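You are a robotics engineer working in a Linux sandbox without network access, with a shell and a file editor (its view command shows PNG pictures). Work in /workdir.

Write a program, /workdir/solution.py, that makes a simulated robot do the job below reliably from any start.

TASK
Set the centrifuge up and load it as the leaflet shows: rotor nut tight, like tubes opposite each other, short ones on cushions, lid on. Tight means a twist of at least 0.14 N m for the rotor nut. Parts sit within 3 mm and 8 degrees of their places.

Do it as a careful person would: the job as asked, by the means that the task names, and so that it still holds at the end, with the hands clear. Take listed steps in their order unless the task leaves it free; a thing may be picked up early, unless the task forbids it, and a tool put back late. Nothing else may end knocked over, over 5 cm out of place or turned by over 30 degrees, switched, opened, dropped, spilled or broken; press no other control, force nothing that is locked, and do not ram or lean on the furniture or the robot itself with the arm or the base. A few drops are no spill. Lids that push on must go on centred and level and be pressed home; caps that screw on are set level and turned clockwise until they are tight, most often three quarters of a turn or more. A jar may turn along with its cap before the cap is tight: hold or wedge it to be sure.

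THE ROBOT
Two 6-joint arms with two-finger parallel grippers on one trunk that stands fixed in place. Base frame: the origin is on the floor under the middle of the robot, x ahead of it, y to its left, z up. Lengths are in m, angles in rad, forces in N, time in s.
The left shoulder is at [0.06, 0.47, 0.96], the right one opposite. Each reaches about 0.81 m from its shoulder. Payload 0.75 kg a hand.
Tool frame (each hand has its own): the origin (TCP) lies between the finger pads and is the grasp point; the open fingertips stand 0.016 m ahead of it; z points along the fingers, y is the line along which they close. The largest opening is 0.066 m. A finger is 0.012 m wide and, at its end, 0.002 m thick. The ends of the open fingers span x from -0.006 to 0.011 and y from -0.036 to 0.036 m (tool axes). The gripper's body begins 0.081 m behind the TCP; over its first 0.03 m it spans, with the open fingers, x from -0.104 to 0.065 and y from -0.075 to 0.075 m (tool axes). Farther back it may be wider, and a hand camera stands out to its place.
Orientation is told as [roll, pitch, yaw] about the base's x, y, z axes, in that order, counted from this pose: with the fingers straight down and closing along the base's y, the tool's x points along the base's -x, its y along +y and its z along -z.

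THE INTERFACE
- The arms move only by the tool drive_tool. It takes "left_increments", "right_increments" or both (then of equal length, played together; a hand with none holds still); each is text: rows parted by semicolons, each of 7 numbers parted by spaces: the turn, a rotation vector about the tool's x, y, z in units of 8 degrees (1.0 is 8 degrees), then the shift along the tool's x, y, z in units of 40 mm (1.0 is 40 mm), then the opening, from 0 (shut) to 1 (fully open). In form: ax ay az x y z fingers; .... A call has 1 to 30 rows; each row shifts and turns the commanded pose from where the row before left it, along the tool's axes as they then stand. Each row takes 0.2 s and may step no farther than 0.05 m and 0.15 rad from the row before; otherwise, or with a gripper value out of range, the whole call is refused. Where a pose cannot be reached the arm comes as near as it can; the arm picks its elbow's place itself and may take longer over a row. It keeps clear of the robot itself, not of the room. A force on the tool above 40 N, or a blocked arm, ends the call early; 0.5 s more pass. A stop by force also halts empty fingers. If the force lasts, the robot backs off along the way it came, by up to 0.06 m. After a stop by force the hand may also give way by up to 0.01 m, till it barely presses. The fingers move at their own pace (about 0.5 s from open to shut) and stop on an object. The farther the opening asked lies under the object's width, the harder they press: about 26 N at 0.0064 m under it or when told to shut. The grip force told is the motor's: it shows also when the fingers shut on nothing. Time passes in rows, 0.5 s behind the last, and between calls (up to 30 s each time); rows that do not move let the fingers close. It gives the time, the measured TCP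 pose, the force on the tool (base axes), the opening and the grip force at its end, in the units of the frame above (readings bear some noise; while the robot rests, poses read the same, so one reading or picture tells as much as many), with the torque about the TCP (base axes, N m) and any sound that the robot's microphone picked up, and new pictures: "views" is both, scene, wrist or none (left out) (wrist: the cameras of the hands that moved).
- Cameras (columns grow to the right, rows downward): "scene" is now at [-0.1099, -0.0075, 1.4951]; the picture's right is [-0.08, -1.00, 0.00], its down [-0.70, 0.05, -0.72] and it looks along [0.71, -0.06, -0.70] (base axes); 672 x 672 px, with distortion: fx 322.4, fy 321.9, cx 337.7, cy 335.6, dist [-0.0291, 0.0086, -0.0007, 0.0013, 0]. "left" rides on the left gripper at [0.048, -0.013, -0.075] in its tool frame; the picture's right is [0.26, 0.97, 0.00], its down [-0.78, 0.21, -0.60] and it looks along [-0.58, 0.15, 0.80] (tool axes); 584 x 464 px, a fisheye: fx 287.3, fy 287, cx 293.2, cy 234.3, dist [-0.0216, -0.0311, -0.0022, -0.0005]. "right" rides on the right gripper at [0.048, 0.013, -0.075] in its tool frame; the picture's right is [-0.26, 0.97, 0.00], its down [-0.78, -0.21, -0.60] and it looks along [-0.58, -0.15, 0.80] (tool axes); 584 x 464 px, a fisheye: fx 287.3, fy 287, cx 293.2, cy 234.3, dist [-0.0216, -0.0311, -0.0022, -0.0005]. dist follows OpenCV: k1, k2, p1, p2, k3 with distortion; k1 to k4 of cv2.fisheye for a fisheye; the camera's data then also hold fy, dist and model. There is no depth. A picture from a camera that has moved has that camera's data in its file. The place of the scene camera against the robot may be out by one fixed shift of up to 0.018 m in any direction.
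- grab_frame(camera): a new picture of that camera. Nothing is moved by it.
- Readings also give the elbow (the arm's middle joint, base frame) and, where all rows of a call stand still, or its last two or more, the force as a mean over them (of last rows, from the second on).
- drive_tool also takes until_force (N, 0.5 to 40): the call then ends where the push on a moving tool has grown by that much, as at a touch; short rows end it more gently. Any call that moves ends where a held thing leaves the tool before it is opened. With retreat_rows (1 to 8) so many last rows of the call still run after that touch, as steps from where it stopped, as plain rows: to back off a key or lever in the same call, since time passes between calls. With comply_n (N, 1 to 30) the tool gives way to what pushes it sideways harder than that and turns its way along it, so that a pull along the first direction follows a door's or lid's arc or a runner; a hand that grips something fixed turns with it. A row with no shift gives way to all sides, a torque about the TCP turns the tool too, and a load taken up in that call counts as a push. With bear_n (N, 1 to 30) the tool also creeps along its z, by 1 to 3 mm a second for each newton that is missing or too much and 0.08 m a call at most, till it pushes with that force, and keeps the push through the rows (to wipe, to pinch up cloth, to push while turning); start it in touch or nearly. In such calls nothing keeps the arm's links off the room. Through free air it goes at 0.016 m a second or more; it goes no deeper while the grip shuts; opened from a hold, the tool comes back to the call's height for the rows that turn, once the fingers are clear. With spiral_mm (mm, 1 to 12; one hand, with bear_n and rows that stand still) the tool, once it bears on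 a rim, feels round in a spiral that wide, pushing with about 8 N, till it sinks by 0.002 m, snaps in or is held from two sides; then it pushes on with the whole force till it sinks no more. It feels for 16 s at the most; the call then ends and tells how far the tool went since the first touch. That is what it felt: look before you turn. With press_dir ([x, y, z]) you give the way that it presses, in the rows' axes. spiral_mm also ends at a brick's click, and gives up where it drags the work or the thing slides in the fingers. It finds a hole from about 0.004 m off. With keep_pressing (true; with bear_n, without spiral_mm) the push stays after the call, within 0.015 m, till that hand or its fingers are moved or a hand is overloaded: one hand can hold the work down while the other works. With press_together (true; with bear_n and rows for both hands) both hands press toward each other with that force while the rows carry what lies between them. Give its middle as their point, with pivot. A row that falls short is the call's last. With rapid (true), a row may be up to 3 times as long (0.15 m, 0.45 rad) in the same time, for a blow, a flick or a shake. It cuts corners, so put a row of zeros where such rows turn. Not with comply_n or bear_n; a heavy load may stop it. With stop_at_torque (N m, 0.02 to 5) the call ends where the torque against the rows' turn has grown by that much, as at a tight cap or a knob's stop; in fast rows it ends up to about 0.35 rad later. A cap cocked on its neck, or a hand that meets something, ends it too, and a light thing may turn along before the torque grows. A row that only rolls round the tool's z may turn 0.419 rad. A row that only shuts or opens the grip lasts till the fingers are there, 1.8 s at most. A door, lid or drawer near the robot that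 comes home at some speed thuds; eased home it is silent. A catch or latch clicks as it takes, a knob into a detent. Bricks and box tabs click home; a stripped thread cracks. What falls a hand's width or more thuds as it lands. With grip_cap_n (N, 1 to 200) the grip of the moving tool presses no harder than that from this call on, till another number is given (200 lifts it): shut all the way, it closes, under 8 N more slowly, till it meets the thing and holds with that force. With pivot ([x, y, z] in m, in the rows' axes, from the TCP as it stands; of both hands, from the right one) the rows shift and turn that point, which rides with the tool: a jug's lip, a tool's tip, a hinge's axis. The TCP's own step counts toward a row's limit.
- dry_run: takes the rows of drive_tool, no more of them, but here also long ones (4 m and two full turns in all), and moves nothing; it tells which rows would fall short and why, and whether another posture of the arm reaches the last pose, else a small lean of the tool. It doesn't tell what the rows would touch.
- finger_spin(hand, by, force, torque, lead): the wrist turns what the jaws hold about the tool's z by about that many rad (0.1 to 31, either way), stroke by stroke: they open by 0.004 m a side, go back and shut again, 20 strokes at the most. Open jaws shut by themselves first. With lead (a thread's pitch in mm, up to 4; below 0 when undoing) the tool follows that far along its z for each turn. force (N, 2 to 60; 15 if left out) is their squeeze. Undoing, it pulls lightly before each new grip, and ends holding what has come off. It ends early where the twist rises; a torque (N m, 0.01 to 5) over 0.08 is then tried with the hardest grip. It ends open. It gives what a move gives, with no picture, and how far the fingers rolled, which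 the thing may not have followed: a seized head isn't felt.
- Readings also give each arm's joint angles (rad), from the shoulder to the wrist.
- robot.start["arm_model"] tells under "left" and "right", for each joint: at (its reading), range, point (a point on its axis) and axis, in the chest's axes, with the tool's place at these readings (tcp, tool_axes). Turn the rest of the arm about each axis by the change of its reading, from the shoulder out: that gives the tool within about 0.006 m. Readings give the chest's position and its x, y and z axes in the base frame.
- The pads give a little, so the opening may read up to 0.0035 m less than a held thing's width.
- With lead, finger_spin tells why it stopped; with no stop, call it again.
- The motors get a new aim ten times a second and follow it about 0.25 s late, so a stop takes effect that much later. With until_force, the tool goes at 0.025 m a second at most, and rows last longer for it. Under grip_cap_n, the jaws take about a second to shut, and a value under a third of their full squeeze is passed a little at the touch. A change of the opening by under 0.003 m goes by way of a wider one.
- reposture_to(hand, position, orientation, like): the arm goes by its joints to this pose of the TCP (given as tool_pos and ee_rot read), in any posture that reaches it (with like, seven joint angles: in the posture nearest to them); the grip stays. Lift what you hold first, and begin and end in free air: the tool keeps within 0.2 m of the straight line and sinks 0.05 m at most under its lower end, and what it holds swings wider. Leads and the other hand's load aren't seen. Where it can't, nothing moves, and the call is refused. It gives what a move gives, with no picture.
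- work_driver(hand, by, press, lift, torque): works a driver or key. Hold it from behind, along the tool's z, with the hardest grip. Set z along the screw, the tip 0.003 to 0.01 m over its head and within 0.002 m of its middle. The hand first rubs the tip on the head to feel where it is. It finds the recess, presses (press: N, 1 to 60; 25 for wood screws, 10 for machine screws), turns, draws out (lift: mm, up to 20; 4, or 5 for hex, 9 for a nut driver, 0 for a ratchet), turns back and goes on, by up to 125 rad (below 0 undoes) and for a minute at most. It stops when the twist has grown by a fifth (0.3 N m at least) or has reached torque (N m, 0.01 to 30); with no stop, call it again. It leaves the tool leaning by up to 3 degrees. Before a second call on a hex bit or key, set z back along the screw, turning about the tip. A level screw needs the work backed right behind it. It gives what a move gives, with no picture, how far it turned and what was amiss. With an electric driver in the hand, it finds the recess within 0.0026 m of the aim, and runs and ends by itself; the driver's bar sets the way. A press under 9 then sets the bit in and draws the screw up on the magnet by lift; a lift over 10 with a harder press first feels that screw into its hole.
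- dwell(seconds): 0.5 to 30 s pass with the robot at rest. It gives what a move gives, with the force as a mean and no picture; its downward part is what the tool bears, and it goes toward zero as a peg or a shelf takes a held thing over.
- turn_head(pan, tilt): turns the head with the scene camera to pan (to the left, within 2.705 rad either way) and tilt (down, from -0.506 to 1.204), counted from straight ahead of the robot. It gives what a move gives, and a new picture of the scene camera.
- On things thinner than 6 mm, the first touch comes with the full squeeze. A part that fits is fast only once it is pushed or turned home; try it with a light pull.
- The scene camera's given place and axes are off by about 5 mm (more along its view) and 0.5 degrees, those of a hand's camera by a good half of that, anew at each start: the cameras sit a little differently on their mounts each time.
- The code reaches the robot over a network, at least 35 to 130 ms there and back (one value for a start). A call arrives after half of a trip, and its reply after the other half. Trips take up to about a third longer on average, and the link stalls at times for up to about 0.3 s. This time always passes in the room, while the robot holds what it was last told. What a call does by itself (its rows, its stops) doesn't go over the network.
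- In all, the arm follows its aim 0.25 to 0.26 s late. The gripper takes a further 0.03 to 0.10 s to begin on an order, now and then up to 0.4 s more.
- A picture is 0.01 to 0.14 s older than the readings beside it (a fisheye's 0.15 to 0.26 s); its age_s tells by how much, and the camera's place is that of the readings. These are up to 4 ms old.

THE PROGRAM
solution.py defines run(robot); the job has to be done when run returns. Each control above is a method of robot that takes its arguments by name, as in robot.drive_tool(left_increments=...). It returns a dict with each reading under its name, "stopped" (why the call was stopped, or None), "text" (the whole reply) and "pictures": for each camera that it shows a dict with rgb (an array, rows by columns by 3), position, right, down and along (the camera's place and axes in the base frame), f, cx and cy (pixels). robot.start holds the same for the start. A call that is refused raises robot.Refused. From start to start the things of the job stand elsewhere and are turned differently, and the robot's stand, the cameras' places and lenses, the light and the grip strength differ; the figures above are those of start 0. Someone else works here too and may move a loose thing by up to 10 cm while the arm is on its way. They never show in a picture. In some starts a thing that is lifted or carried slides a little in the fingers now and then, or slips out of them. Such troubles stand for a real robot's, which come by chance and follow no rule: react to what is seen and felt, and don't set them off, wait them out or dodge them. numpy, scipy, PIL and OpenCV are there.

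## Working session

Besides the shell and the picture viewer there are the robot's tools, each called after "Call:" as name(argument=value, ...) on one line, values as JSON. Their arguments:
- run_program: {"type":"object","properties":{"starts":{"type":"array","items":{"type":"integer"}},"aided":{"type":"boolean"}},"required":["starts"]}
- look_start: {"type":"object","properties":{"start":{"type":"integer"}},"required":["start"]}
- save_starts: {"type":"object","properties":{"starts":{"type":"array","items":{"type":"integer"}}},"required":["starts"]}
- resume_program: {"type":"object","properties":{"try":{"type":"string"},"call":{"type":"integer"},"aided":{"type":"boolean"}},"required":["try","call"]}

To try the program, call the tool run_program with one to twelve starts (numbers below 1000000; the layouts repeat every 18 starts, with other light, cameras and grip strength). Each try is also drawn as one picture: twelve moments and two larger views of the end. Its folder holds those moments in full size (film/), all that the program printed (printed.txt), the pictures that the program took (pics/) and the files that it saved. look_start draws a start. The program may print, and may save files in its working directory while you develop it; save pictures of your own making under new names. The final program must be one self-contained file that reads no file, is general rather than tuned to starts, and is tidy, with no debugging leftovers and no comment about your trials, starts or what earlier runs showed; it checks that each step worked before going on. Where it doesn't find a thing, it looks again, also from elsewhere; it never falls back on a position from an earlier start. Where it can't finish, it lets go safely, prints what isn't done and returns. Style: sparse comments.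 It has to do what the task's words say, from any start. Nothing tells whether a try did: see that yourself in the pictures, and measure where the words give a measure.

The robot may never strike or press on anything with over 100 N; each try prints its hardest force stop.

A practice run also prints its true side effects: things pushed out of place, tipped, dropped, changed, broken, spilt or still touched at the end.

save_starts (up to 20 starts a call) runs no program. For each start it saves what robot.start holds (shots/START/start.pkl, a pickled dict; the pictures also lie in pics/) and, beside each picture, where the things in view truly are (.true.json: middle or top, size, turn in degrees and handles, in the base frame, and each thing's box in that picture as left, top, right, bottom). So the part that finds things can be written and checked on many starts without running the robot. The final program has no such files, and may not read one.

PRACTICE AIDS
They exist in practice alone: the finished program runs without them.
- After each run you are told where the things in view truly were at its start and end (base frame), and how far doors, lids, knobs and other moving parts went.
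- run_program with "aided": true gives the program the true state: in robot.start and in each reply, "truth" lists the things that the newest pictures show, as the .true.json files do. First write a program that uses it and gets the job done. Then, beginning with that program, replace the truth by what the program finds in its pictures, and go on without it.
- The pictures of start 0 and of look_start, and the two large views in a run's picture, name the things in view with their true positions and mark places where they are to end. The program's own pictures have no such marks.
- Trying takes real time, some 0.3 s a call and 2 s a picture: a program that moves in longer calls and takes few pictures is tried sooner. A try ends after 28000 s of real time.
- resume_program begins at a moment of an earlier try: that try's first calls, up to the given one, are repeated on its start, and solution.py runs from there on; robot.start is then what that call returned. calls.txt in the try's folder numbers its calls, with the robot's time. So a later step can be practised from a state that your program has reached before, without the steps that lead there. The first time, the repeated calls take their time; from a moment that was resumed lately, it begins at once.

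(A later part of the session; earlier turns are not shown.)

View /workdir/runs/037_start72/film.png

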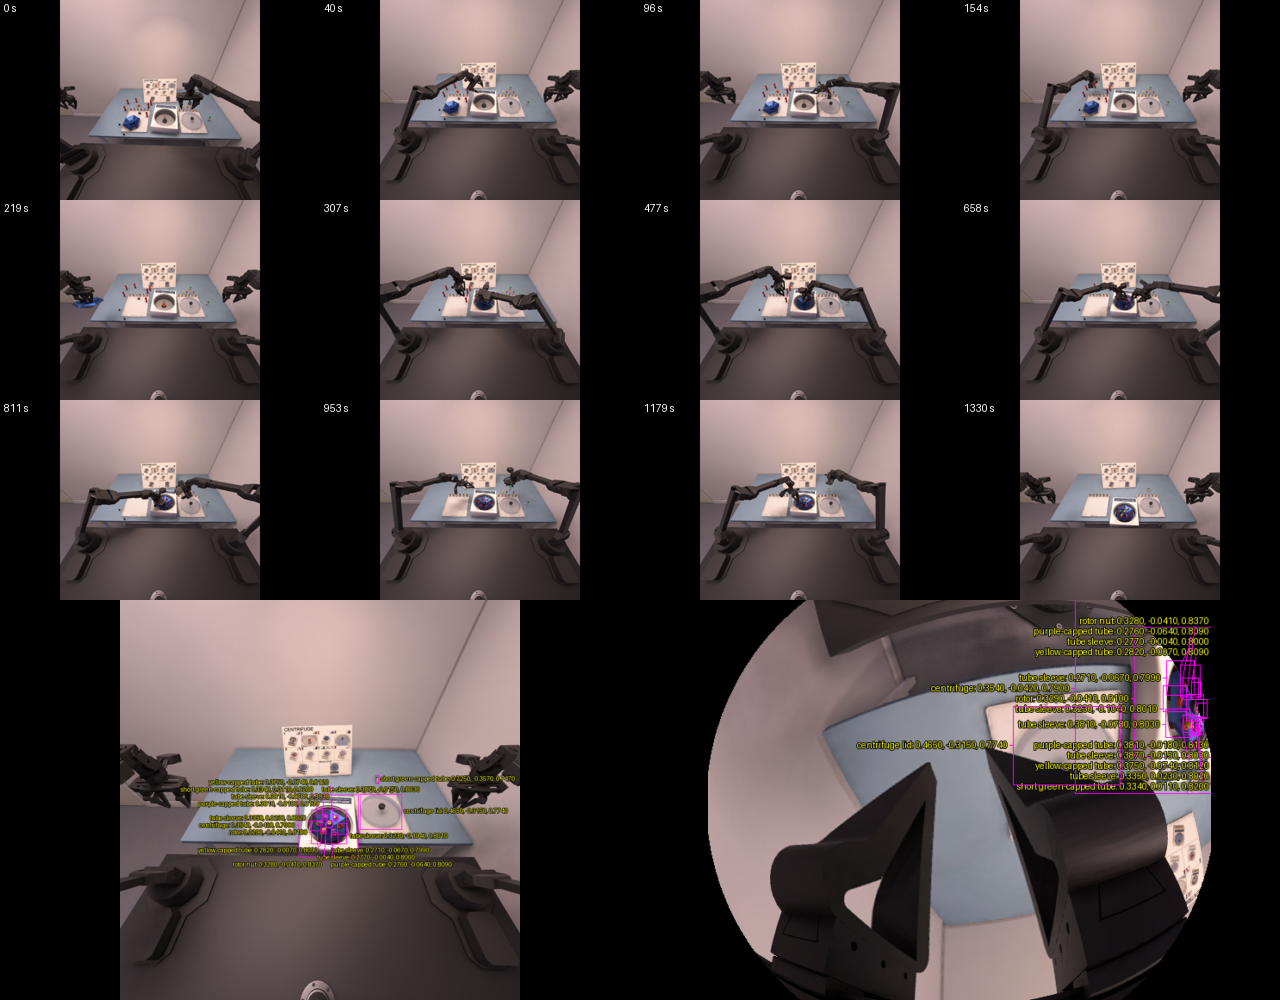

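```bash
cd /workdir; ls; wc -l src/*; cat src/p9_job.py
```

```text
__pycache__
dev
lg.sh
mk.sh
pics
runs
shots
solution.py
src
src_030
src_031
src_032
src_033
src_034
src_035
src_036
src_037
src_old1
src_old2
src_old3
start0
v
   147 src/p1_geom.py
   276 src/p2_vision.py
   249 src/p3_things.py
   211 src/p4_arm.py
   182 src/p5_bench.py
   348 src/p6_plan.py
   315 src/p7_see.py
   326 src/p8_job.py
   381 src/p9_job.py
  2435 total


# ---------------------------------------------------------------- getting at parts that are shut in

class Mover(Handler):
    def purchase(self, arm, way, reach):
        """Where the shut fingers go down to push the centrifuge one way, and where they then meet it."""
        bench, spindle, P = self.bench, pos(self.bench.machine.T), hand_points(arm.side, 0)
        toward, (out, aside, depth) = way, (0.03, 0.05, 0.024)
        for rotor in bench.all(ROTOR, True):
            # With the rotor in the bowl, there is room only beside its nearer flats, and in front of the casing.
            corners = (rotor.T @ rz(TURNS[2::4]))[:, :3, 0]
            toward, (out, aside, depth) = ((corners[np.argmax(corners @ way)], (0.074, 0.043, 0.009)) if way[0] < 0
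                                           else (bench.machine.T[:3, 0], (-0.186, 0.08, 0.012)))
        side = np.cross(toward, UP) * np.sign(toward[0]) * MIRROR[arm.side]
        turn, tilt, roll = np.array(list(itertools.product(TURNS, np.arange(5, 60, 5) * DEG, TURNS))).T
        T = move(spindle + (LEDGE - depth) * UP + out * toward + aside * side) @ aim(turn, tilt) @ rz(roll) @ move(-PAD)
        across = ((carry(T, P) - spindle) @ side).min(1)
        extra = (strain(arm.joints(move((reach + 0.035) * way) @ T)) + 20 * (axis(T) @ way - 0.2) ** 2 + tilt
                 + 600 * np.maximum(0.031 - across, 0))
        cost = self.planner.cost(arm, [T, move(0.012 * UP) @ T], 0, extra=extra)
        T, free = T[cost.argmin()], np.arange(0, 0.06, MM)[:, None] * way
        note('slide', arm.side, round(cost.min(), 1), six(T), arm.joints(T).round(2))  #D
        if cost.min() > 5 * EASY:
            raise Trouble('the %s hand cannot shift the centrifuge' % arm.side)
        touching = [machine_gap(carry(inv(bench.machine.T) @ move(step) @ T, P)).min() < 0 for step in free]
        return arm, T, move(free[np.argmax(touching)]) @ T

    def slide(self, by):
        """Shifts the centrifuge over the table with the shut fingers of both hands."""
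        machine, way, reach = self.bench.machine, unit(by), norm(by) + 0.009
        starts = [self.purchase(arm, way, reach) for arm in self.arms]
        for arm, T, _ in starts:
            arm.fix, self.watcher = np.eye(4), None
            self.travel(arm, arm.joints(move(0.09 * UP) @ T), 0)
        for arm, T, touch in starts:
            arm.glide(move(0.09 * UP) @ T, T)
            arm.glide(touch)
            note('   in', six(inv(arm.pose()) @ touch), arm.force)  #D

        def gone():
            return np.mean([(pos(arm.pose()) - pos(touch)) @ way for arm, _, touch in starts])

        def push(arm, touch, ahead):
            above = arm.pose()[2, 3] - touch[2, 3]
            rise = np.clip(0.5 * MM * (arm.force[2] - 5), -above, 2 * MM)
            note('   push', round(gone() / MM), ((pos(arm.pose()) - pos(touch)) / MM).round(), arm.force)  #D
            return norm(arm.force) < 29 and arm.nudge(move(ahead * way + (above + rise) * UP) @ touch, 0.6)

        for _ in range(50):
            ahead = min(gone() + 0.008, reach + 0.002)
            if gone() > reach or any(push(arm, touch, ahead) for arm, _, touch in starts):
                break
        shift = (gone() - 0.007) * way
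        for arm in self.arms:
            arm.slacken()
        for arm, T, touch in starts:
            back = move(pos(T) - pos(touch) - 0.003 * way) @ arm.pose()
            arm.glide(back, move(0.08 * UP) @ back)
        self.relocate(self.nearest(pos(machine.T)), move(shift) @ machine.T)

    def in_place(self):
        return norm(pos(self.bench.machine.T) - self.origin) < 0.041

    def put_back(self):
        """Pushes the centrifuge back toward its place, but not so far as to meet what stands behind it."""
        short = iter((0.018, 0.026, 0.033, 0.033))
        self.persist(lambda: self.slide(self.origin - [next(short), 0, 0] - pos(self.bench.machine.T)), self.in_place, 4)

    def make_room(self):
        """Draws the centrifuge forward off parts that are shut in behind it. Returns whether it was moved."""
        machine, planner = self.bench.machine, self.planner
        start, shift = pos(machine.T), planner.room_needed(self.arms)

        def to_go():
            x, y, _ = start + shift - pos(machine.T)
            return np.array([x, np.clip(y, 1.5 * x, -1.5 * x), 0])

        def freed(part):
            back = self.origin - pos(machine.T)
            return planner.shut_in(self.arms, part, back) and planner.access(self.arms, part, 0 * back) < planner.access(self.arms, part, back) - 1

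        try:
            with contextlib.suppress(Trouble):
                self.persist(lambda: self.slide(to_go()), lambda: to_go()[0] > -0.008, 3)
            moved = norm(pos(machine.T) - start) > 0.005
            if not self.in_place():
                self.clear_away(freed)
        finally:
            self.put_back()
        return moved

    def take_tray(self, arm, i, hold):
        """Grips a tray by one of its cups."""
        trays, arm.fix, self.watcher = self.bench.trays, np.eye(4), None
        self.travel(arm, arm.joints(standoff(trays[i] @ hold)), HOLDER.opening)
        for rise, reach in ((0.04, 0.016), (0.025, 0)):
            self.spot_tray(arm.look(), i, reach)
            arm.glide(move(rise * UP) @ trays[i] @ hold)
        arm.settle(trays[i] @ hold, spread(1.5, 1))
        arm.jaws(0)
        note('  cup grip %.1f' % (arm.opening / MM), six(inv(arm.pose() @ move(PAD)) @ trays[i] @ hold @ move(PAD)), six(hold), arm.q)  #D
        if abs(arm.opening - 2 * HOLDER.grip_radius) > 6 * MM:
            raise Trouble('the fingers missed the cup')

    def leave_tray(self, arm, i, hold):
        arm.slacken()
        T = arm.pose() @ inv(hold)
        note('  leave', six(T), arm.force, '%.1f' % (arm.opening / MM))  #D
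        self.bench.trays[i] = level(T)
        arm.jaws(HOLDER.opening)
        self.lift(arm, 0.03 * UP)
        for view in self.look_at(arm, pos(self.bench.trays[i] @ HOLDERS).mean(0), 0.25):
            self.spot_tray(view, i, 0.024)

    def drag(self, arm, i, goal):
        """Drags a tray till its cups are near their places in a pose."""
        def step():
            hold = self.planner.dragging(arm, i, goal)
            self.take_tray(arm, i, hold)
            arm.glide(goal @ hold, speed=0.25)
            arm.settle(goal @ hold, spread(2, 3))
            self.leave_tray(arm, i, hold)

        self.persist(step, lambda: norm((pos(goal @ HOLDERS) - pos(self.bench.trays[i] @ HOLDERS))[:, :2].mean(0)) < 0.015, 4)

    def square_up(self, arm, i, goal, outward):
        """A tray swings round the cup that it is dragged by: pushes its other end back into line."""
        trays, corner = self.bench.trays, np.array([-0.1, outward * TRAY_HALF[1], 0])

        def step():
            arm.fix, self.watcher = np.eye(4), None
            hold = move(corner + [0, outward * 2 * MM, 4 * MM]) @ aim(0, 0) @ move(0, 0, -FINGER[0, 0])
            beside = move(0, outward * 0.01, 0) @ hold
            self.travel(arm, arm.joints(standoff(trays[i] @ beside)), 0)
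            self.spot_tray(arm.look(), i, 0.008)
            T = trays[i] @ beside
            arm.glide(move(0.02 * UP) @ T)
            arm.settle(T, spread(3, 1.5))
            arm.glide(move((pos(goal @ hold) - pos(T)) * [1, 1, 0]) @ T, speed=0.25)
            note('  pushed', six(inv(goal @ hold) @ arm.pose()), arm.force)  #D
            trays[i] = goal
            self.lift(arm, outward * 0.005 * goal[:3, 1] + 0.02 * UP)
            for view in self.look_at(arm, pos(goal), 0.28):
                self.spot_tray(view, i, 0.032)

        self.persist(step, lambda: (carry(inv(goal) @ trays[i], corner) - corner)[1] * outward < 0.025, 2)

    def tip(self, arm, i, outward):
        """Rolls a tray over its outer edge, shakes it, and rolls it back."""
        cost, hold = self.planner.tipping(arm, i, self.bench.trays[i], outward)
        note('tip', round(cost, 1))  #D
        if cost > HOPELESS:
            raise Trouble('the tray cannot be tipped')
        self.take_tray(arm, i, hold)
        path = arm.joints(tipped(self.bench.trays[i], outward, TIPPING) @ hold)
        for k in range(0, 15, 3):  #D
            arm.follow(path[k:k + 3], 0.5); note('  tipping', k, six(inv(arm.pose(path[k + 2])) @ arm.pose()), arm.force, arm.torque, '%.1f' % (arm.opening / MM)); self.overview(); arm.look(); note(dev_truth('cushion'))  #D
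        if not arm.follow(path[-1:], 0.5):  #R if not arm.follow(path, 0.5):
            arm.send([arm.order + path[-2] - path[-1], arm.order] * 4 + [arm.order] * 3)
        self.overview(); arm.look(); note(dev_truth('cushion'))  #D
        arm.follow(path[norm(path - arm.q).argmin()::-1], 0.5)
        self.leave_tray(arm, i, hold)

    def tip_out(self, cushion):
        """The fingers do not fit into a cup: draws its tray aside, tips the cushion out and puts the tray back."""
        bench, i, planner = self.bench, cushion.tray, self.planner
        home = level(bench.trays[i])
        arm, outward = self.nearest(pos(home)), np.sign(home[1, 1] * (home[1, 3] - bench.machine.T[1, 3]))
        places = home @ move(0, outward * np.array([0.03, 0.06, 0.09, 0.12]), 0)
        costs = [planner.tipping(arm, i, T, outward)[0] + 60 * norm(pos(T) - pos(home)) for T in places]
        note('tip out', np.round(costs, 1))  #D
        if min(costs) > HOPELESS:
            raise Missing('the cushion is out of reach in a cup')
        aside = places[np.argmin(costs)]

        def swept(points, radius=0.03):
            x, y, _ = carry(inv(home), points).T
            return (abs(x) < TRAY_HALF[0] + 0.03 + radius) & (y * outward > -TRAY_HALF[1] - radius)

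        planner.barred, usual = swept, planner.barred
        try:
            self.clear_away(lambda part: part.tray is None and swept(part.middle(), part.kind.radius), True)
            cushion.T = aside @ move(0, outward * 0.22, 0) @ move(pos(HOLDERS).mean(0))
            bench.forget(cushion)
            self.drag(arm, i, aside)
            self.tip(arm, i, outward)
        finally:
            planner.barred = usual
            self.drag(arm, i, home)
            self.square_up(arm, i, home, outward)
        snapshot(self)  #D


# ---------------------------------------------------------------- the job

class Job(Mover):
    def __init__(self, robot):
        super().__init__(robot)
        self.rotor, self.sleeves = None, []
        self.steps = [('finding the things', self.survey), ('making room', self.make_room), ('damper ring', self.fit_ring),
                      ('rotor', self.fit_rotor), ('rotor nut', self.fit_nut), ('sleeves', self.fit_sleeves),
                      ('cushions', self.fit_cushions), ('tubes', self.fit_tubes), ('lid', self.fit_lid),
                      ('centrifuge back in its place', self.put_back)]

    def fill(self, *seats):
        """Brings a part to each seat, easiest first."""
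        def step():
            empty = [seat for seat in seats if not seat.part]
            for kind in (k for k in KINDS if any(seat.kind is k for seat in empty)):
                self.hunt(kind)
            options = self.planner.next_moves(self.arms, empty)
            cost, _, part, _ = min(options, key=first)
            if part.tray is not None:
                self.tip_out(part)
            elif cost < EASY + 3 or not self.make_room():
                self.bring(*self.planner.choose(options))

        self.persist(step, lambda: all(seat.part for seat in seats), 3 * len(seats) + 7)
        return [seat.part for seat in seats]

    def tighten(self, nut, rotor):
        """Runs the nut down the stud, stroke by stroke, till it takes well over the twist that is asked for."""
        spindle = pos(self.bench.machine.T)
        arm, grip_point = self.nearest(spindle), move(PAD)
        x, y, _ = spindle - SHOULDER[arm.side]
        width, height = 2 * NUT.grip_radius, rotor.T[2, 3] + HUB_TOP + 0.0125

        def pads(angle, rise=0.0):
            return move(*spindle[:2], height + rise) @ aim(np.arctan2(y, x) + angle, 25 * DEG)

        def swing(angles, speed, rise=0.0):
            arm.follow(arm.joints(pads(angles, rise) @ inv(grip_point)), speed)

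        def resistance():
            return -(arm.torque @ axis(arm.pose())) / np.cos(25 * DEG)

        def state(tag):  #D
            T = inv(pads(0)) @ arm.pose() @ grip_point  #D
            note(tag, ((pos(arm.pose() @ grip_point) - pos(pads(0))) / MM).round(1), '%.1f' % (wrap(heading(arm.pose()) - heading(pads(0))) / DEG), arm.force, arm.torque, '%.2f' % resistance(), '%.1f' % (arm.opening / MM))  #D

        arc = np.arange(70, -71, -10) * DEG
        arc = arc[self.planner.cost(arm, [pads(arc) @ inv(grip_point)], width + GAPE, [nut]) < EASY - 2]
        note('arc', arm.side, (arc / DEG).round())  #D
        self.watch(arm.twin, arm.joints(pads(arc) @ inv(grip_point)))
        self.travel(arm, arm.joints(pads(arc[len(arc) // 2], 0.06) @ inv(grip_point)), width + GAPE)
        arm.glide(pads(arc[len(arc) // 2], 0.03) @ inv(grip_point))
        self.sight(arm)
        arm.glide(pads(arc[0], 0.03) @ inv(grip_point))
        free = []
        for _ in range(60):
            arm.settle(pads(arc[0]) @ inv(grip_point), spread(4, 1.5))
            arm.jaws(width - 0.0047)
            state('gripped')  #D
            if arm.opening < width - 0.004:
                raise Trouble('the fingers missed the rotor nut')
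            swing(arc[1:], 1.5)
            state('turned')  #D
            free.append(resistance())
            drift = norm((pos(arm.pose() @ grip_point) - spindle)[:2])
            arm.jaws(width + GAPE)
            if free[-1] > np.median(free) + 0.12 or drift > 3.5 * MM or len(free) % 10 == 0:
                middle = len(arc) // 3
                swing(arc[:middle - 1 if middle else None:-1][1:], 2, 0.004)
                arm.settle(pads(arc[middle]) @ inv(grip_point), spread(4, 1))
                arm.jaws(0)
                for angle in arc[middle] - np.arange(1, 9) * 3 * DEG:
                    swing(np.array([angle]), 1)
                    state('proof')  #D
                    if resistance() > min(np.median(free), 0.1) + 0.22:
                        arm.slacken()
                        arm.jaws(width + GAPE)
                        self.lift(arm, 0.025 * UP)
                        return arm
                arm.jaws(width + GAPE)
                swing(arc[middle + 2::-1], 2, 0.004)
            else:
                swing(arc[-2::-1], 2, 0.004)
        raise Trouble('the rotor nut did not get tight')

    def fasten(self, nut, rotor):
        views = self.sight(self.tighten(nut, rotor))
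        home = rotor.T @ move(0, 0, HUB_TOP)
        T = search(views, NUT.outline, home, grid(0, 0, 0, 0, 0, steps(0.01, MM)))
        T, matched = fit(views, NUT.outline, T, spread(1, 1))  #R T, _ = fit(views, NUT.outline, T, spread(1, 1))
        for v in views: show('nut', v, NUT.outline, T)  #D
        note('nut %.2f' % matched, six(inv(home) @ T))  #D
        nut.T = home @ move(0, 0, pos(inv(home) @ T)[2])
        snapshot(self)  #D

    def press(self, lid):
        """Presses the lid home by its knob."""
        knob = carry(lid.T, [0, 0, LID.length])
        arm = self.nearest(knob)
        x, y, _ = knob - SHOULDER[arm.side]
        T = move(knob) @ aim(np.arctan2(y, x), 20 * DEG) @ move(-0.0037, 0, -0.016)
        postures = arm.joints(move(0, 0, np.array([0.04, 0, 0.06])) @ T)
        self.watch(arm.twin, postures)
        self.travel(arm, postures[0], 0)
        self.sight(arm)
        arm.glide(move(0, 0, 0.01) @ T)
        arm.settle(move(0, 0, 0.002) @ T, spread(3, 1.5))
        arm.bear(-UP, 12)
        note('pressed', six(inv(T) @ arm.pose()), arm.force)  #D
        self.lift(arm, 0.03 * UP)
        return arm

    def fit_ring(self):
        seat = Seat(RING, self.bench.machine, move(0, 0, BASE_TOP), (STUD_TOP - BASE_TOP, SHAFT_TOP - BASE_TOP), 0.002, 0.02)
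        try:
            self.fill(seat)
        except Missing:
            # The ring is low enough to hide under the rotor's skirt.
            self.hunt(ROTOR)
            spot = self.bench.all(ROTOR)[0].middle()
            self.clear_away(lambda part: part.kind is ROTOR and norm(part.middle() - spot) < 0.11)
            self.fill(seat)

    def fit_rotor(self):
        rims = STUD_TOP - ROTOR_FOOT, SHAFT_TOP - ROTOR_FOOT
        self.rotor, = self.fill(Seat(ROTOR, self.bench.machine, move(0, 0, ROTOR_FOOT) @ rz(ROTOR_TURN), rims, 0.002, 0.025))

    def fit_nut(self):
        rotor = self.rotor
        nut, = self.fill(Seat(NUT, rotor, move(0, 0, HUB_TOP + 0.0072), (0.009,), -0.003, 0.0045))
        self.persist(lambda: self.fasten(nut, rotor), lambda: pos(inv(rotor.T) @ nut.T)[2] < HUB_TOP + 0.003, 3)

    def fit_sleeves(self):
        holes = rz(np.arange(6) * 60 * DEG) @ MOUTH @ move(0, 0, -0.058)
        self.sleeves = self.fill(*(Seat(SLEEVE, self.rotor, hole, (0.058,), 0.008, 0.03, 0.058) for hole in holes))

    def fit_cushions(self):
        """Cushions go into two opposite sleeves, which from then on count as the first and the fourth."""
        seats = [Seat(CUSHION, sleeve, move(0, 0, 0.002), (0.064,), 0.055, 0.059, 0.064) for sleeve in self.sleeves]
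        self.persist(lambda: self.hunt(CUSHION), lambda: not self.bench.lacks(CUSHION), 3)
        k = self.planner.easiest_pair(self.arms, seats)
        self.fill(*seats[k::3])
        self.sleeves = self.sleeves[k:] + self.sleeves[:k]

    def fit_tubes(self):
        self.fill(*(Seat(kind, sleeve, move(0, 0, 0.085 - kind.length), (kind.length - 0.019,), 0.008, kind.length - 0.044, kind.length - 0.019)
                    for kind, sleeve in zip(TUBES * 2, self.sleeves)))

    def fit_lid(self):
        seat = Seat(LID, self.bench.machine, move(0, 0, DECK - 0.008), (0.008,), -0.003, 0.005)

        def step():
            lid, = self.fill(seat)
            seat.part, lid.seated = None, False
            self.inspect(self.press(lid), seat, lid)
            seat.part, lid.seated = lid, True

        self.persist(step, lambda: seat.part, 3)

    def work(self):
        while self.steps:
            self.steps[0][1]()
            self.steps.pop(0)
            snapshot(self)  #D

    def finish(self):
        """Puts down whatever is still held and takes the hands away."""
        def away():
            return [arm for arm in self.arms if abs(arm.q - self.home(arm)).max() > 0.2]

        if self.bench.machine.T is not None:
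            self.persist(lambda: self.park(away()[0]), lambda: not away(), 5)


def run(robot):
    robot = Recorder(robot)  #D
    job = restore(robot) or Job(robot)  #R job = Job(robot)
    for stage in (job.work, job.finish):
        try:
            stage()
        except Done: break  #D
        except Exception as trouble:
            print('Stopped:', trouble)
            note('STOPPED', __import__('traceback').format_exc())  #D
    print('Not done: ' + ', '.join(name for name, _ in job.steps) if job.steps else 'The centrifuge is set up and loaded.')
    finish(robot)  #D
```

```bash
cd /workdir; cat src/p1_geom.py src/p3_things.py
```

```text
"""Sets up and loads a bench centrifuge with two arms and their hand cameras.

Poses are 4x4 matrices in the base frame. A part's origin is the middle of its foot, its z runs up its axis.
"""
import contextlib
import copy
import itertools

import cv2
import numpy as np
from scipy.optimize import least_squares, linear_sum_assignment
from scipy.spatial.distance import cdist
from scipy.spatial.transform import Rotation

MM = 0.001
DEG = np.pi / 180
TABLE, HALF_TABLE, TABLE_EDGE = 0.74, 0.70, 0.23
UP = np.array([0.0, 0.0, 1.0])


class Trouble(Exception):
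    """A step that did not work out."""


class Missing(Exception):
    """A thing that no search has turned up."""


# ---------------------------------------------------------------- poses

def move(x, y=None, z=None):
    v = np.asarray(x, float) if y is None else np.stack(np.broadcast_arrays(x, y, z), -1)
    T = np.tile(np.eye(4), v.shape[:-1] + (1, 1))
    T[..., :3, 3] = v
    return T


def turn(i, j, angle):
    T = np.tile(np.eye(4), np.shape(angle) + (1, 1))
    T[..., i, i] = T[..., j, j] = np.cos(angle)
    T[..., j, i] = np.sin(angle)
    T[..., i, j] = -T[..., j, i]
    return T


def rx(angle):
    return turn(1, 2, angle)


def ry(angle):
    return turn(2, 0, angle)


def rz(angle):
    return turn(0, 1, angle)


def inv(T):
    return np.linalg.inv(T)


def pos(T):
    return T[..., :3, 3]


def axis(T):
    return T[..., :3, 2]


def norm(v):
    return np.linalg.norm(v, axis=-1)


def unit(v):
    return np.asarray(v, float) / (norm(v)[..., None] + 1e-12)


def wrap(angle, period=2 * np.pi):
    return (angle + period / 2) % period - period / 2


def carry(T, points):
    return np.asarray(points, float) @ np.swapaxes(T[..., :3, :3], -1, -2) + (T[..., None, :3, 3] if T.ndim > 2 else pos(T))


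def twist(v):
    T = move(v[3:])
    T[:3, :3] = cv2.Rodrigues(np.array(v[:3], float))[0]
    return T


def untwist(T):
    return np.concatenate([Rotation.from_matrix(T[..., :3, :3]).as_rotvec(), pos(T)], -1)


def heading(T):
    return np.arctan2(T[1, 0], T[0, 0])


def level(T):
    """A pose set flat on the table."""
    return move(*pos(T)[:2], TABLE) @ rz(heading(T))


def along(point, direction):
    """The pose at a point with its z along a direction and its y level."""
    d = unit(direction)
    return move(point) @ rz(np.arctan2(d[1], d[0])) @ ry(np.arccos(np.clip(d[2], -1, 1)))


def aim(azimuth, tilt):
    """Fingers pointing down, then tilted toward an azimuth; the hand camera is on the low side."""
    return rz(azimuth) @ ry(np.pi - np.asarray(tilt, float))


# ---------------------------------------------------------------- kinematics

SHOULDER = {'left': np.array([0.06, 0.47, 0.96]), 'right': np.array([0.06, -0.47, 0.96])}
MIRROR = {'left': -1, 'right': 1}
UPPER, FORE, HAND = np.array([0.05955, 0, 0.3]), 0.3, 0.1997
CRANK = np.arctan2(UPPER[0], UPPER[2])
LOW = np.array([-2.9, -1.7, CRANK + 0.1, -2.9, 0.15, -2.93])
HIGH = np.array([2.9, 1.205, 2.9, 2.9, 2.15, 2.93])


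def forward(side, q):
    m, q = MIRROR[side], np.moveaxis(np.asarray(q, float), -1, 0)
    return (move(SHOULDER[side]) @ rz(m * q[0]) @ ry(q[1]) @ move(UPPER) @ ry(q[2]) @ move(0, 0, FORE)
            @ rz(m * q[3]) @ ry(q[4]) @ rz(m * q[5]) @ move(0, 0, HAND))


def inverse(side, T):
    """Joint angles for a pose; out of reach, the elbow's angle goes on falling below its limit."""
    m, upper = MIRROR[side], norm(UPPER)
    d = pos(T) - HAND * axis(T) - SHOULDER[side]
    c = (norm(d) ** 2 - upper ** 2 - FORE ** 2) / (2 * upper * FORE)
    bend = np.arccos(np.clip(c, -1, 1))
    pan = np.arctan2(d[..., 1], d[..., 0])
    lift = (np.arctan2(norm(d[..., :2]), d[..., 2]) - CRANK
            - np.arctan2(FORE * np.sin(bend), upper + FORE * np.cos(bend)))
    W = ry(-lift - bend - CRANK) @ rz(-pan) @ T
    return np.stack([m * pan, lift, bend + CRANK - 5 * np.maximum(c - 1, 0), m * np.arctan2(W[..., 1, 2], W[..., 0, 2]),
                     np.arccos(np.clip(W[..., 2, 2], -1, 1)), m * np.arctan2(W[..., 2, 1], -W[..., 2, 0])], -1)


def slack(q):
    return np.minimum(q - LOW, HIGH - q).min(-1)


# ---------------------------------------------------------------- the hand

STROKE, PAD = 0.066, np.array([0.0037, 0, 0.0115])
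# Sections of a finger, in mm: z, the span of x, and the span of y counted outward from half the opening.
FINGER = np.array([[16.5, -1, 8.5, -0.6, 1.5], [0, -7, 12, 1, 8.6], [-18, -13.5, 15.5, 2.8, 16.3], [-36, -20, 19, 4.5, 24],
                   [-48, -24.5, 28, 5, 28], [-57, -27, 27, 6, 28], [-81, -22, 22, 6, 28]]) * MM
FINGER_EDGES = np.array([[[-2.2, -0.25, 12.0], [-24.9, 6.0, -50.8]], [[3.05, -0.63, 15.34], [0.09, -0.61, 15.48]],
                         [[15.5, 17.0, -19.4], [8.57, 2.24, 15.2]], [[0.51, 1.87, -7.15], [-14.0, 5.8, -47.5]],
                         [[6.53, 3.76, -23.7], [3.19, 1.79, -5.76]]]) * MM


def finger_outline(eye):
    found = []
    for sign in (1, -1):
        for (a, b), count in zip((FINGER_EDGES + [0, STROKE / 2, 0]) * [1, sign, 1], (20, 5, 16, 14, 10)):
            found.append(line(a, b, count, sign * DARK))
    return np.vstack(found)


def finger_hulls(opening):
    corners = np.array([[[x, y + opening / 2, z] for x in (x0, x1) for y in (y0, y1)] for z, x0, x1, y0, y1 in FINGER])
    return [corners[i:i + 2].reshape(-1, 3) * [1, sign, 1] for i in range(len(FINGER) - 1) for sign in (1, -1)]


def body_boxes(side):
    y = 14.5 * MIRROR[side]
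    return np.array([[[-24, -75, -111], [24, 75, -81]], [[24, y - 12, -98], [67, y + 12, -71]],
                     [[-104, -32, -145], [-50, 32, -103]], [[-50, -24, -145], [34, 24, -111]],
                     [[-36, -36, -235], [36, 36, -145]]]) * MM


def hand_hulls(side, opening):
    return finger_hulls(opening) + [np.array(list(itertools.product(*box.T))) for box in body_boxes(side)]


def hand_points(side, opening):
    """Points on the hand's surface, closer together toward the fingertips."""
    found = []
    for z in np.array([16.5, 11, 4, -4, -13, -23, -34, -46, -58, -70]) * MM:
        x0, x1, y0, y1 = (np.interp(-z, -FINGER[:, 0], column) for column in FINGER.T[1:])
        found += [[x, sign * (y + opening / 2), z] for x in np.linspace(x0, x1, int((x1 - x0) / 0.012) + 3)
                  for y in (y0, y1) for sign in (1, -1)]
    for low, high in body_boxes(side):
        P = np.array(list(itertools.product(*(np.linspace(a, b, int((b - a) / 0.022) + 2) for a, b in zip(low, high)))))
        found += list(P[((P == low) | (P == high)).any(1)])
    return np.array(found)


# ---------------------------------------------------------------- the centrifuge, from its spindle's axis at the table

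DECK, LEDGE, BOWL_FLOOR, BASE_TOP, SHAFT_TOP, STUD_TOP = 0.1007, 0.0944, 0.0308, 0.0418, 0.088, 0.108
RECESS, BOWL, BASE = 0.1052, 0.0969, 0.0236
BODY_MIDDLE, BODY_HALF, OVERHANG = np.array([-0.025, 0]), np.array([0.145, 0.12]), 0.025
BODY_CORNERS = np.array(list(itertools.product(*zip(BODY_MIDDLE - BODY_HALF, BODY_MIDDLE + BODY_HALF), (0, DECK))))


def rim_outline(eye):
    recess, ledge = hoop(RECESS, DECK, 90, DARK), hoop(BOWL, LEDGE, 90, DARK)
    return np.vstack([recess[recess[:, :2] @ eye[:2] < 0.9 * RECESS ** 2],
                      ledge[(ledge[:, :2] @ eye[:2] < 0.9 * BOWL ** 2) & seen_through(ledge, eye, RECESS - 2 * MM, DECK)]])


def label_outline(eye):
    corners = [[x, y, DECK] for x, y in ((-0.158, -0.1047), (-0.1184, -0.1047), (-0.1184, 0.1047), (-0.158, 0.1047))]
    return np.vstack([line(corners[i], corners[(i + 1) % 4], (8, 30)[i % 2], DARK) for i in range(4)])


def deck_outline(eye):
    return np.vstack([rim_outline(eye), label_outline(eye)])


def machine_outline(eye):
    inside = np.vstack([hoop(BOWL, BOWL_FLOOR, 90, -DARK), cylinder(eye, BASE, BOWL_FLOOR, BASE_TOP, DARK)])
    inside = inside[seen_through(inside, eye, RECESS - 2 * MM, DECK) & seen_through(inside, eye, BOWL - 2 * MM, LEDGE)]
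    return np.vstack([deck_outline(eye), inside])


def machine_gap(P):
    r, z = norm(P[:, :2]), P[:, 2]
    body = box_gap(*(abs(P[:, :2] - BODY_MIDDLE) - BODY_HALF).T, z - DECK)
    hollow = np.minimum(box_gap(r - BOWL, BOWL_FLOOR - z), box_gap(r - RECESS, LEDGE - z))
    spindle = [box_gap(r - radius, z - top) for radius, top in ((BASE, BASE_TOP), (0.0064, SHAFT_TOP), (0.003, STUD_TOP))]
    return np.min([np.maximum(body, -hollow), *spindle], 0)


# ---------------------------------------------------------------- the leaflet, from the middle of its lower edge

CARD_HALF, CARD_HEIGHT, CARD_LEAN = 0.21, 0.312, ry(20 * DEG)


def leaflet_outline(eye):
    corners = carry(CARD_LEAN, [[0, y * CARD_HALF, z * CARD_HEIGHT] for y, z in ((-1, 0), (-1, 1), (1, 1), (1, 0))])
    return np.vstack([line(corners[i], corners[(i + 1) % 4], 25, ORANGE if i == 3 else -DARK) for i in range(4)])


def leaflet_gap(P):
    x, y, z = (P @ CARD_LEAN[:3, :3]).T
    return box_gap(-x, abs(y) - CARD_HALF, z - CARD_HEIGHT)


# ---------------------------------------------------------------- the rotor, with a hole on its x axis

HUB, HUB_TOP, LEAN = 0.0185, 0.040, 30 * DEG
ROTOR_FOOT, ROTOR_TURN = BASE_TOP + 0.010, 30 * DEG
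MOUTH = move(0.0519, 0, 0.0363) @ ry(-LEAN)


def rotor_outline(eye):
    def side(point):
        return point * [1, 0, 1] - [0, point[0] * np.tan(30 * DEG), 0], point + [0, point[0] * np.tan(30 * DEG), 0]

    crest, skirt = carry(MOUTH, [[0.0196, 0, 0], [0.0196, 0, -0.014]])
    found = [hoop(HUB, HUB_TOP, 36, ANY)]
    for k in range(6):
        facet = rz(k * 60 * DEG)
        local = carry(inv(facet), eye)
        x, _, z = carry(inv(MOUTH), local)
        pieces = [line(*side(np.array([0.0059, 0, HUB_TOP])), 3, ANY)]
        if x > 0.0196:
            pieces.append(line(*side(skirt), 14, BLUE))
        elif z > 0.01:
            pieces.append(line(*side(crest), 14, BLUE))
        if z > 0.35 * norm(local - pos(MOUTH)):
            hole = placed(MOUTH, hoop(0.0102, 0, 24, ANY))
            pieces.append(hole[~behind(hole, local, HUB + MM, 0.02, HUB_TOP)])
        found.append(placed(facet, np.vstack(pieces)))
    return np.vstack(found)


def rotor_gap(P):
    r, z = norm(P[:, :2]), P[:, 2]
    out = np.max(abs(P[:, :2] @ [[1, 0.5, -0.5], [0, 0.866, 0.866]]), 1)
    funnel = np.maximum((z - MOUTH[2, 3] - (out - MOUTH[0, 3]) * np.tan(LEAN)) * np.cos(LEAN), z - 0.046)
    flank = np.maximum(out - 0.076, (out - 0.076) * np.cos(LEAN) + (z - 0.034) * np.sin(LEAN))
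    return np.minimum(np.max([funnel, flank, -z], 0), np.max([r - HUB, z - HUB_TOP, -z], 0))


# ---------------------------------------------------------------- the trays

TRAY_HALF, TRAY_FLOOR, TRAY_RIM, HOLDER_TOP, CUP = np.array([0.155, 0.125]), 0.004, 0.010, 0.028, 0.0108
HOLDERS = move(0.128, np.linspace(-0.1, 0.1, 6), 0)


def tray_outline(eye):
    corners = [[x * TRAY_HALF[0], y * TRAY_HALF[1], TRAY_RIM] for x, y in ((-1, -1), (1, -1), (1, 1), (-1, 1))]
    return np.vstack([line(corners[i], corners[(i + 1) % 4], 25, ORANGE) for i in range(4)]
                     + [placed(T, hoop(CUP, HOLDER_TOP, 12, DARK)) for T in HOLDERS])


def tray_gap(P):
    rim = box_gap(abs((abs(P[:, :2]) - TRAY_HALF).max(1) + 2 * MM) - 2 * MM, P[:, 2] - TRAY_RIM)
    off = np.hypot(P[:, 0] - HOLDERS[0][0, 3], P[:, 1] - np.clip(P[:, 1] - wrap(P[:, 1] - 0.02, 0.04), -0.1, 0.1))
    return np.minimum(rim, box_gap(off - 0.0133, P[:, 2] - HOLDER_TOP))


def tipped(tray, outward, angles):
    """A tray rolled over one of its side edges."""
    edge = move(0, outward * TRAY_HALF[1], 0)
    T = tray @ edge @ rx(-outward * angles) @ inv(edge)
    low = carry(T, np.array([[0, TRAY_HALF[1], 0], [0, TRAY_HALF[1], TRAY_RIM], [0, 0.113, HOLDER_TOP]]) * [1, outward, 1])
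    return move(0, 0, TABLE - low[..., 2].min(-1)) @ T


def box_gap(*beyond):
    return norm(np.maximum(np.stack(beyond, -1), 0)) + np.minimum(np.max(beyond, 0), 0)


# ---------------------------------------------------------------- the parts

class Kind:
    """A sort of part: cylinders (radius, bottom, top, colour), and where the fingers take it (height, radius)."""

    def __init__(self, name, count, hue, cylinders, grip, marks=(), outline=None, lies=False, gape=0.010):
        self.name, self.count, self.hue, self.cylinders, self.lies = name, count, hue, cylinders, lies
        self.grip_height, self.grip_radius = grip
        self.opening = 2 * self.grip_radius + gape
        self.outline = outline or stack(cylinders, marks)
        self.radius, self.length = max(c[0] for c in cylinders), max(c[2] for c in cylinders)
        self.hulls = [np.vstack([hoop(r, z, 12, ANY)[:, :3] for z in (z0, z1)]) for r, z0, z1, _ in cylinders]
        self.patch = np.vstack([hull for hull, c in zip(self.hulls, cylinders) if c[3].any()])
        self.middle = np.array([0, 0, (self.patch[:, 2].min() + self.patch[:, 2].max()) / 2])

    def gap(self, P):
        if self is ROTOR:
            return rotor_gap(P)
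        r, z = norm(P[:, :2]), P[:, 2]
        return np.min([box_gap(r - radius, z - z1, z0 - z) for radius, z0, z1, _ in self.cylinders], 0)


def tube(name, hue, colour, length):
    glass, cap, tip = (0.0063, 0.002, length - 0.016, ANY), (0.0079, length - 0.016, length, colour), 0.0058

    def outline(eye):
        E, ball = stack([glass, cap])(eye), placed(along(tip * UP, eye - tip * UP), hoop(tip, 0, 24, ANY))
        return np.vstack([E[E[:, 2] > 0.008], ball[(ball[:, 2] < tip + 0.1 * MM) & ~behind(ball, eye, *cap[:3])]])

    return Kind(name, 2, hue, [glass, cap], (length - 0.007, 0.0079), outline=outline, lies=True)


KNOB = [(0.0100, 0.035, 0.0465, ANY), (0.0158, 0.0465, 0.060, DARK)]


def lid_outline(eye):
    rims = np.vstack([hoop(0.1034, 0.035, 70, ANY), hoop(0.1024, 0, 70, ANY)])
    return np.vstack([stack(KNOB)(eye), rims[~behind(rims, eye, 0.018, 0.035, 0.062)]])


RING = Kind('damper ring', 1, -41, [(0.0177, 0, 0.010, ORANGE)], (0.006, 0.0177), [(0.0077, 0.010, ANY)])
ROTOR = Kind('rotor', 1, 120, [(0.080, 0.032, 0.048, BLUE)], (0.034, HUB), outline=rotor_outline)
NUT = Kind('rotor nut', 1, None, [(0.0141, 0.0035, 0.0165, DARK)], (0.011, 0.0141),
           [(0.0078, 0.0175, ORANGE), (0.0034, 0.0175, DARK)])
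SLEEVE = Kind('sleeve', 6, 4, [(0.0092, 0.0018, 0.0573, RED), (0.0115, 0.0573, 0.066, RED)], (0.062, 0.0115),
              [(0.0082, 0.066, DARK)], lies=True)
CUSHION = Kind('cushion', 2, None, [(0.0065, 0.0007, 0.0197, DARK)], (0.017, 0.0065), lies=True, gape=0.007)
GREEN_TUBE = tube('green tube', -148, GREEN, 0.0627)
PURPLE_TUBE = tube('purple tube', 57, PURPLE, 0.0827)
YELLOW_TUBE = tube('yellow tube', -84, YELLOW, 0.0827)
LID = Kind('lid', 1, None, [(0.1034, 0, 0.035, ANY)] + KNOB, (0.054, 0.0158), outline=lid_outline)
HOLDER = Kind('cup', 0, None, [(0.0133, TRAY_FLOOR, HOLDER_TOP, DARK)], (0.020, 0.0133))
TUBES = [GREEN_TUBE, YELLOW_TUBE, PURPLE_TUBE]
KINDS = [ROTOR, SLEEVE, RING, LID, NUT, YELLOW_TUBE, PURPLE_TUBE, GREEN_TUBE, CUSHION]


def collar_outline(eye):
    E = SLEEVE.outline(eye)
    return E[E[:, 2] > 0.06]


class Part:
    """Something on the table; one that has sunk into a cup knows the number of its tray."""

    def __init__(self, kind, T, tray=None):
        self.kind, self.T, self.tray, self.seated = kind, T, tray, False

    def middle(self):
        return carry(self.T, self.kind.middle)

    def lying(self):
        return axis(self.T)[2] < 0.7

    def hulls(self):
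        return [carry(self.T, hull) for hull in self.kind.hulls]

    def outline(self, eye):
        """What a resting part is found by: of a standing tube, the cap alone."""
        E = self.kind.outline(eye)
        return E[E[:, 6:].any(1)] if self.kind in TUBES and not self.lying() else E
```

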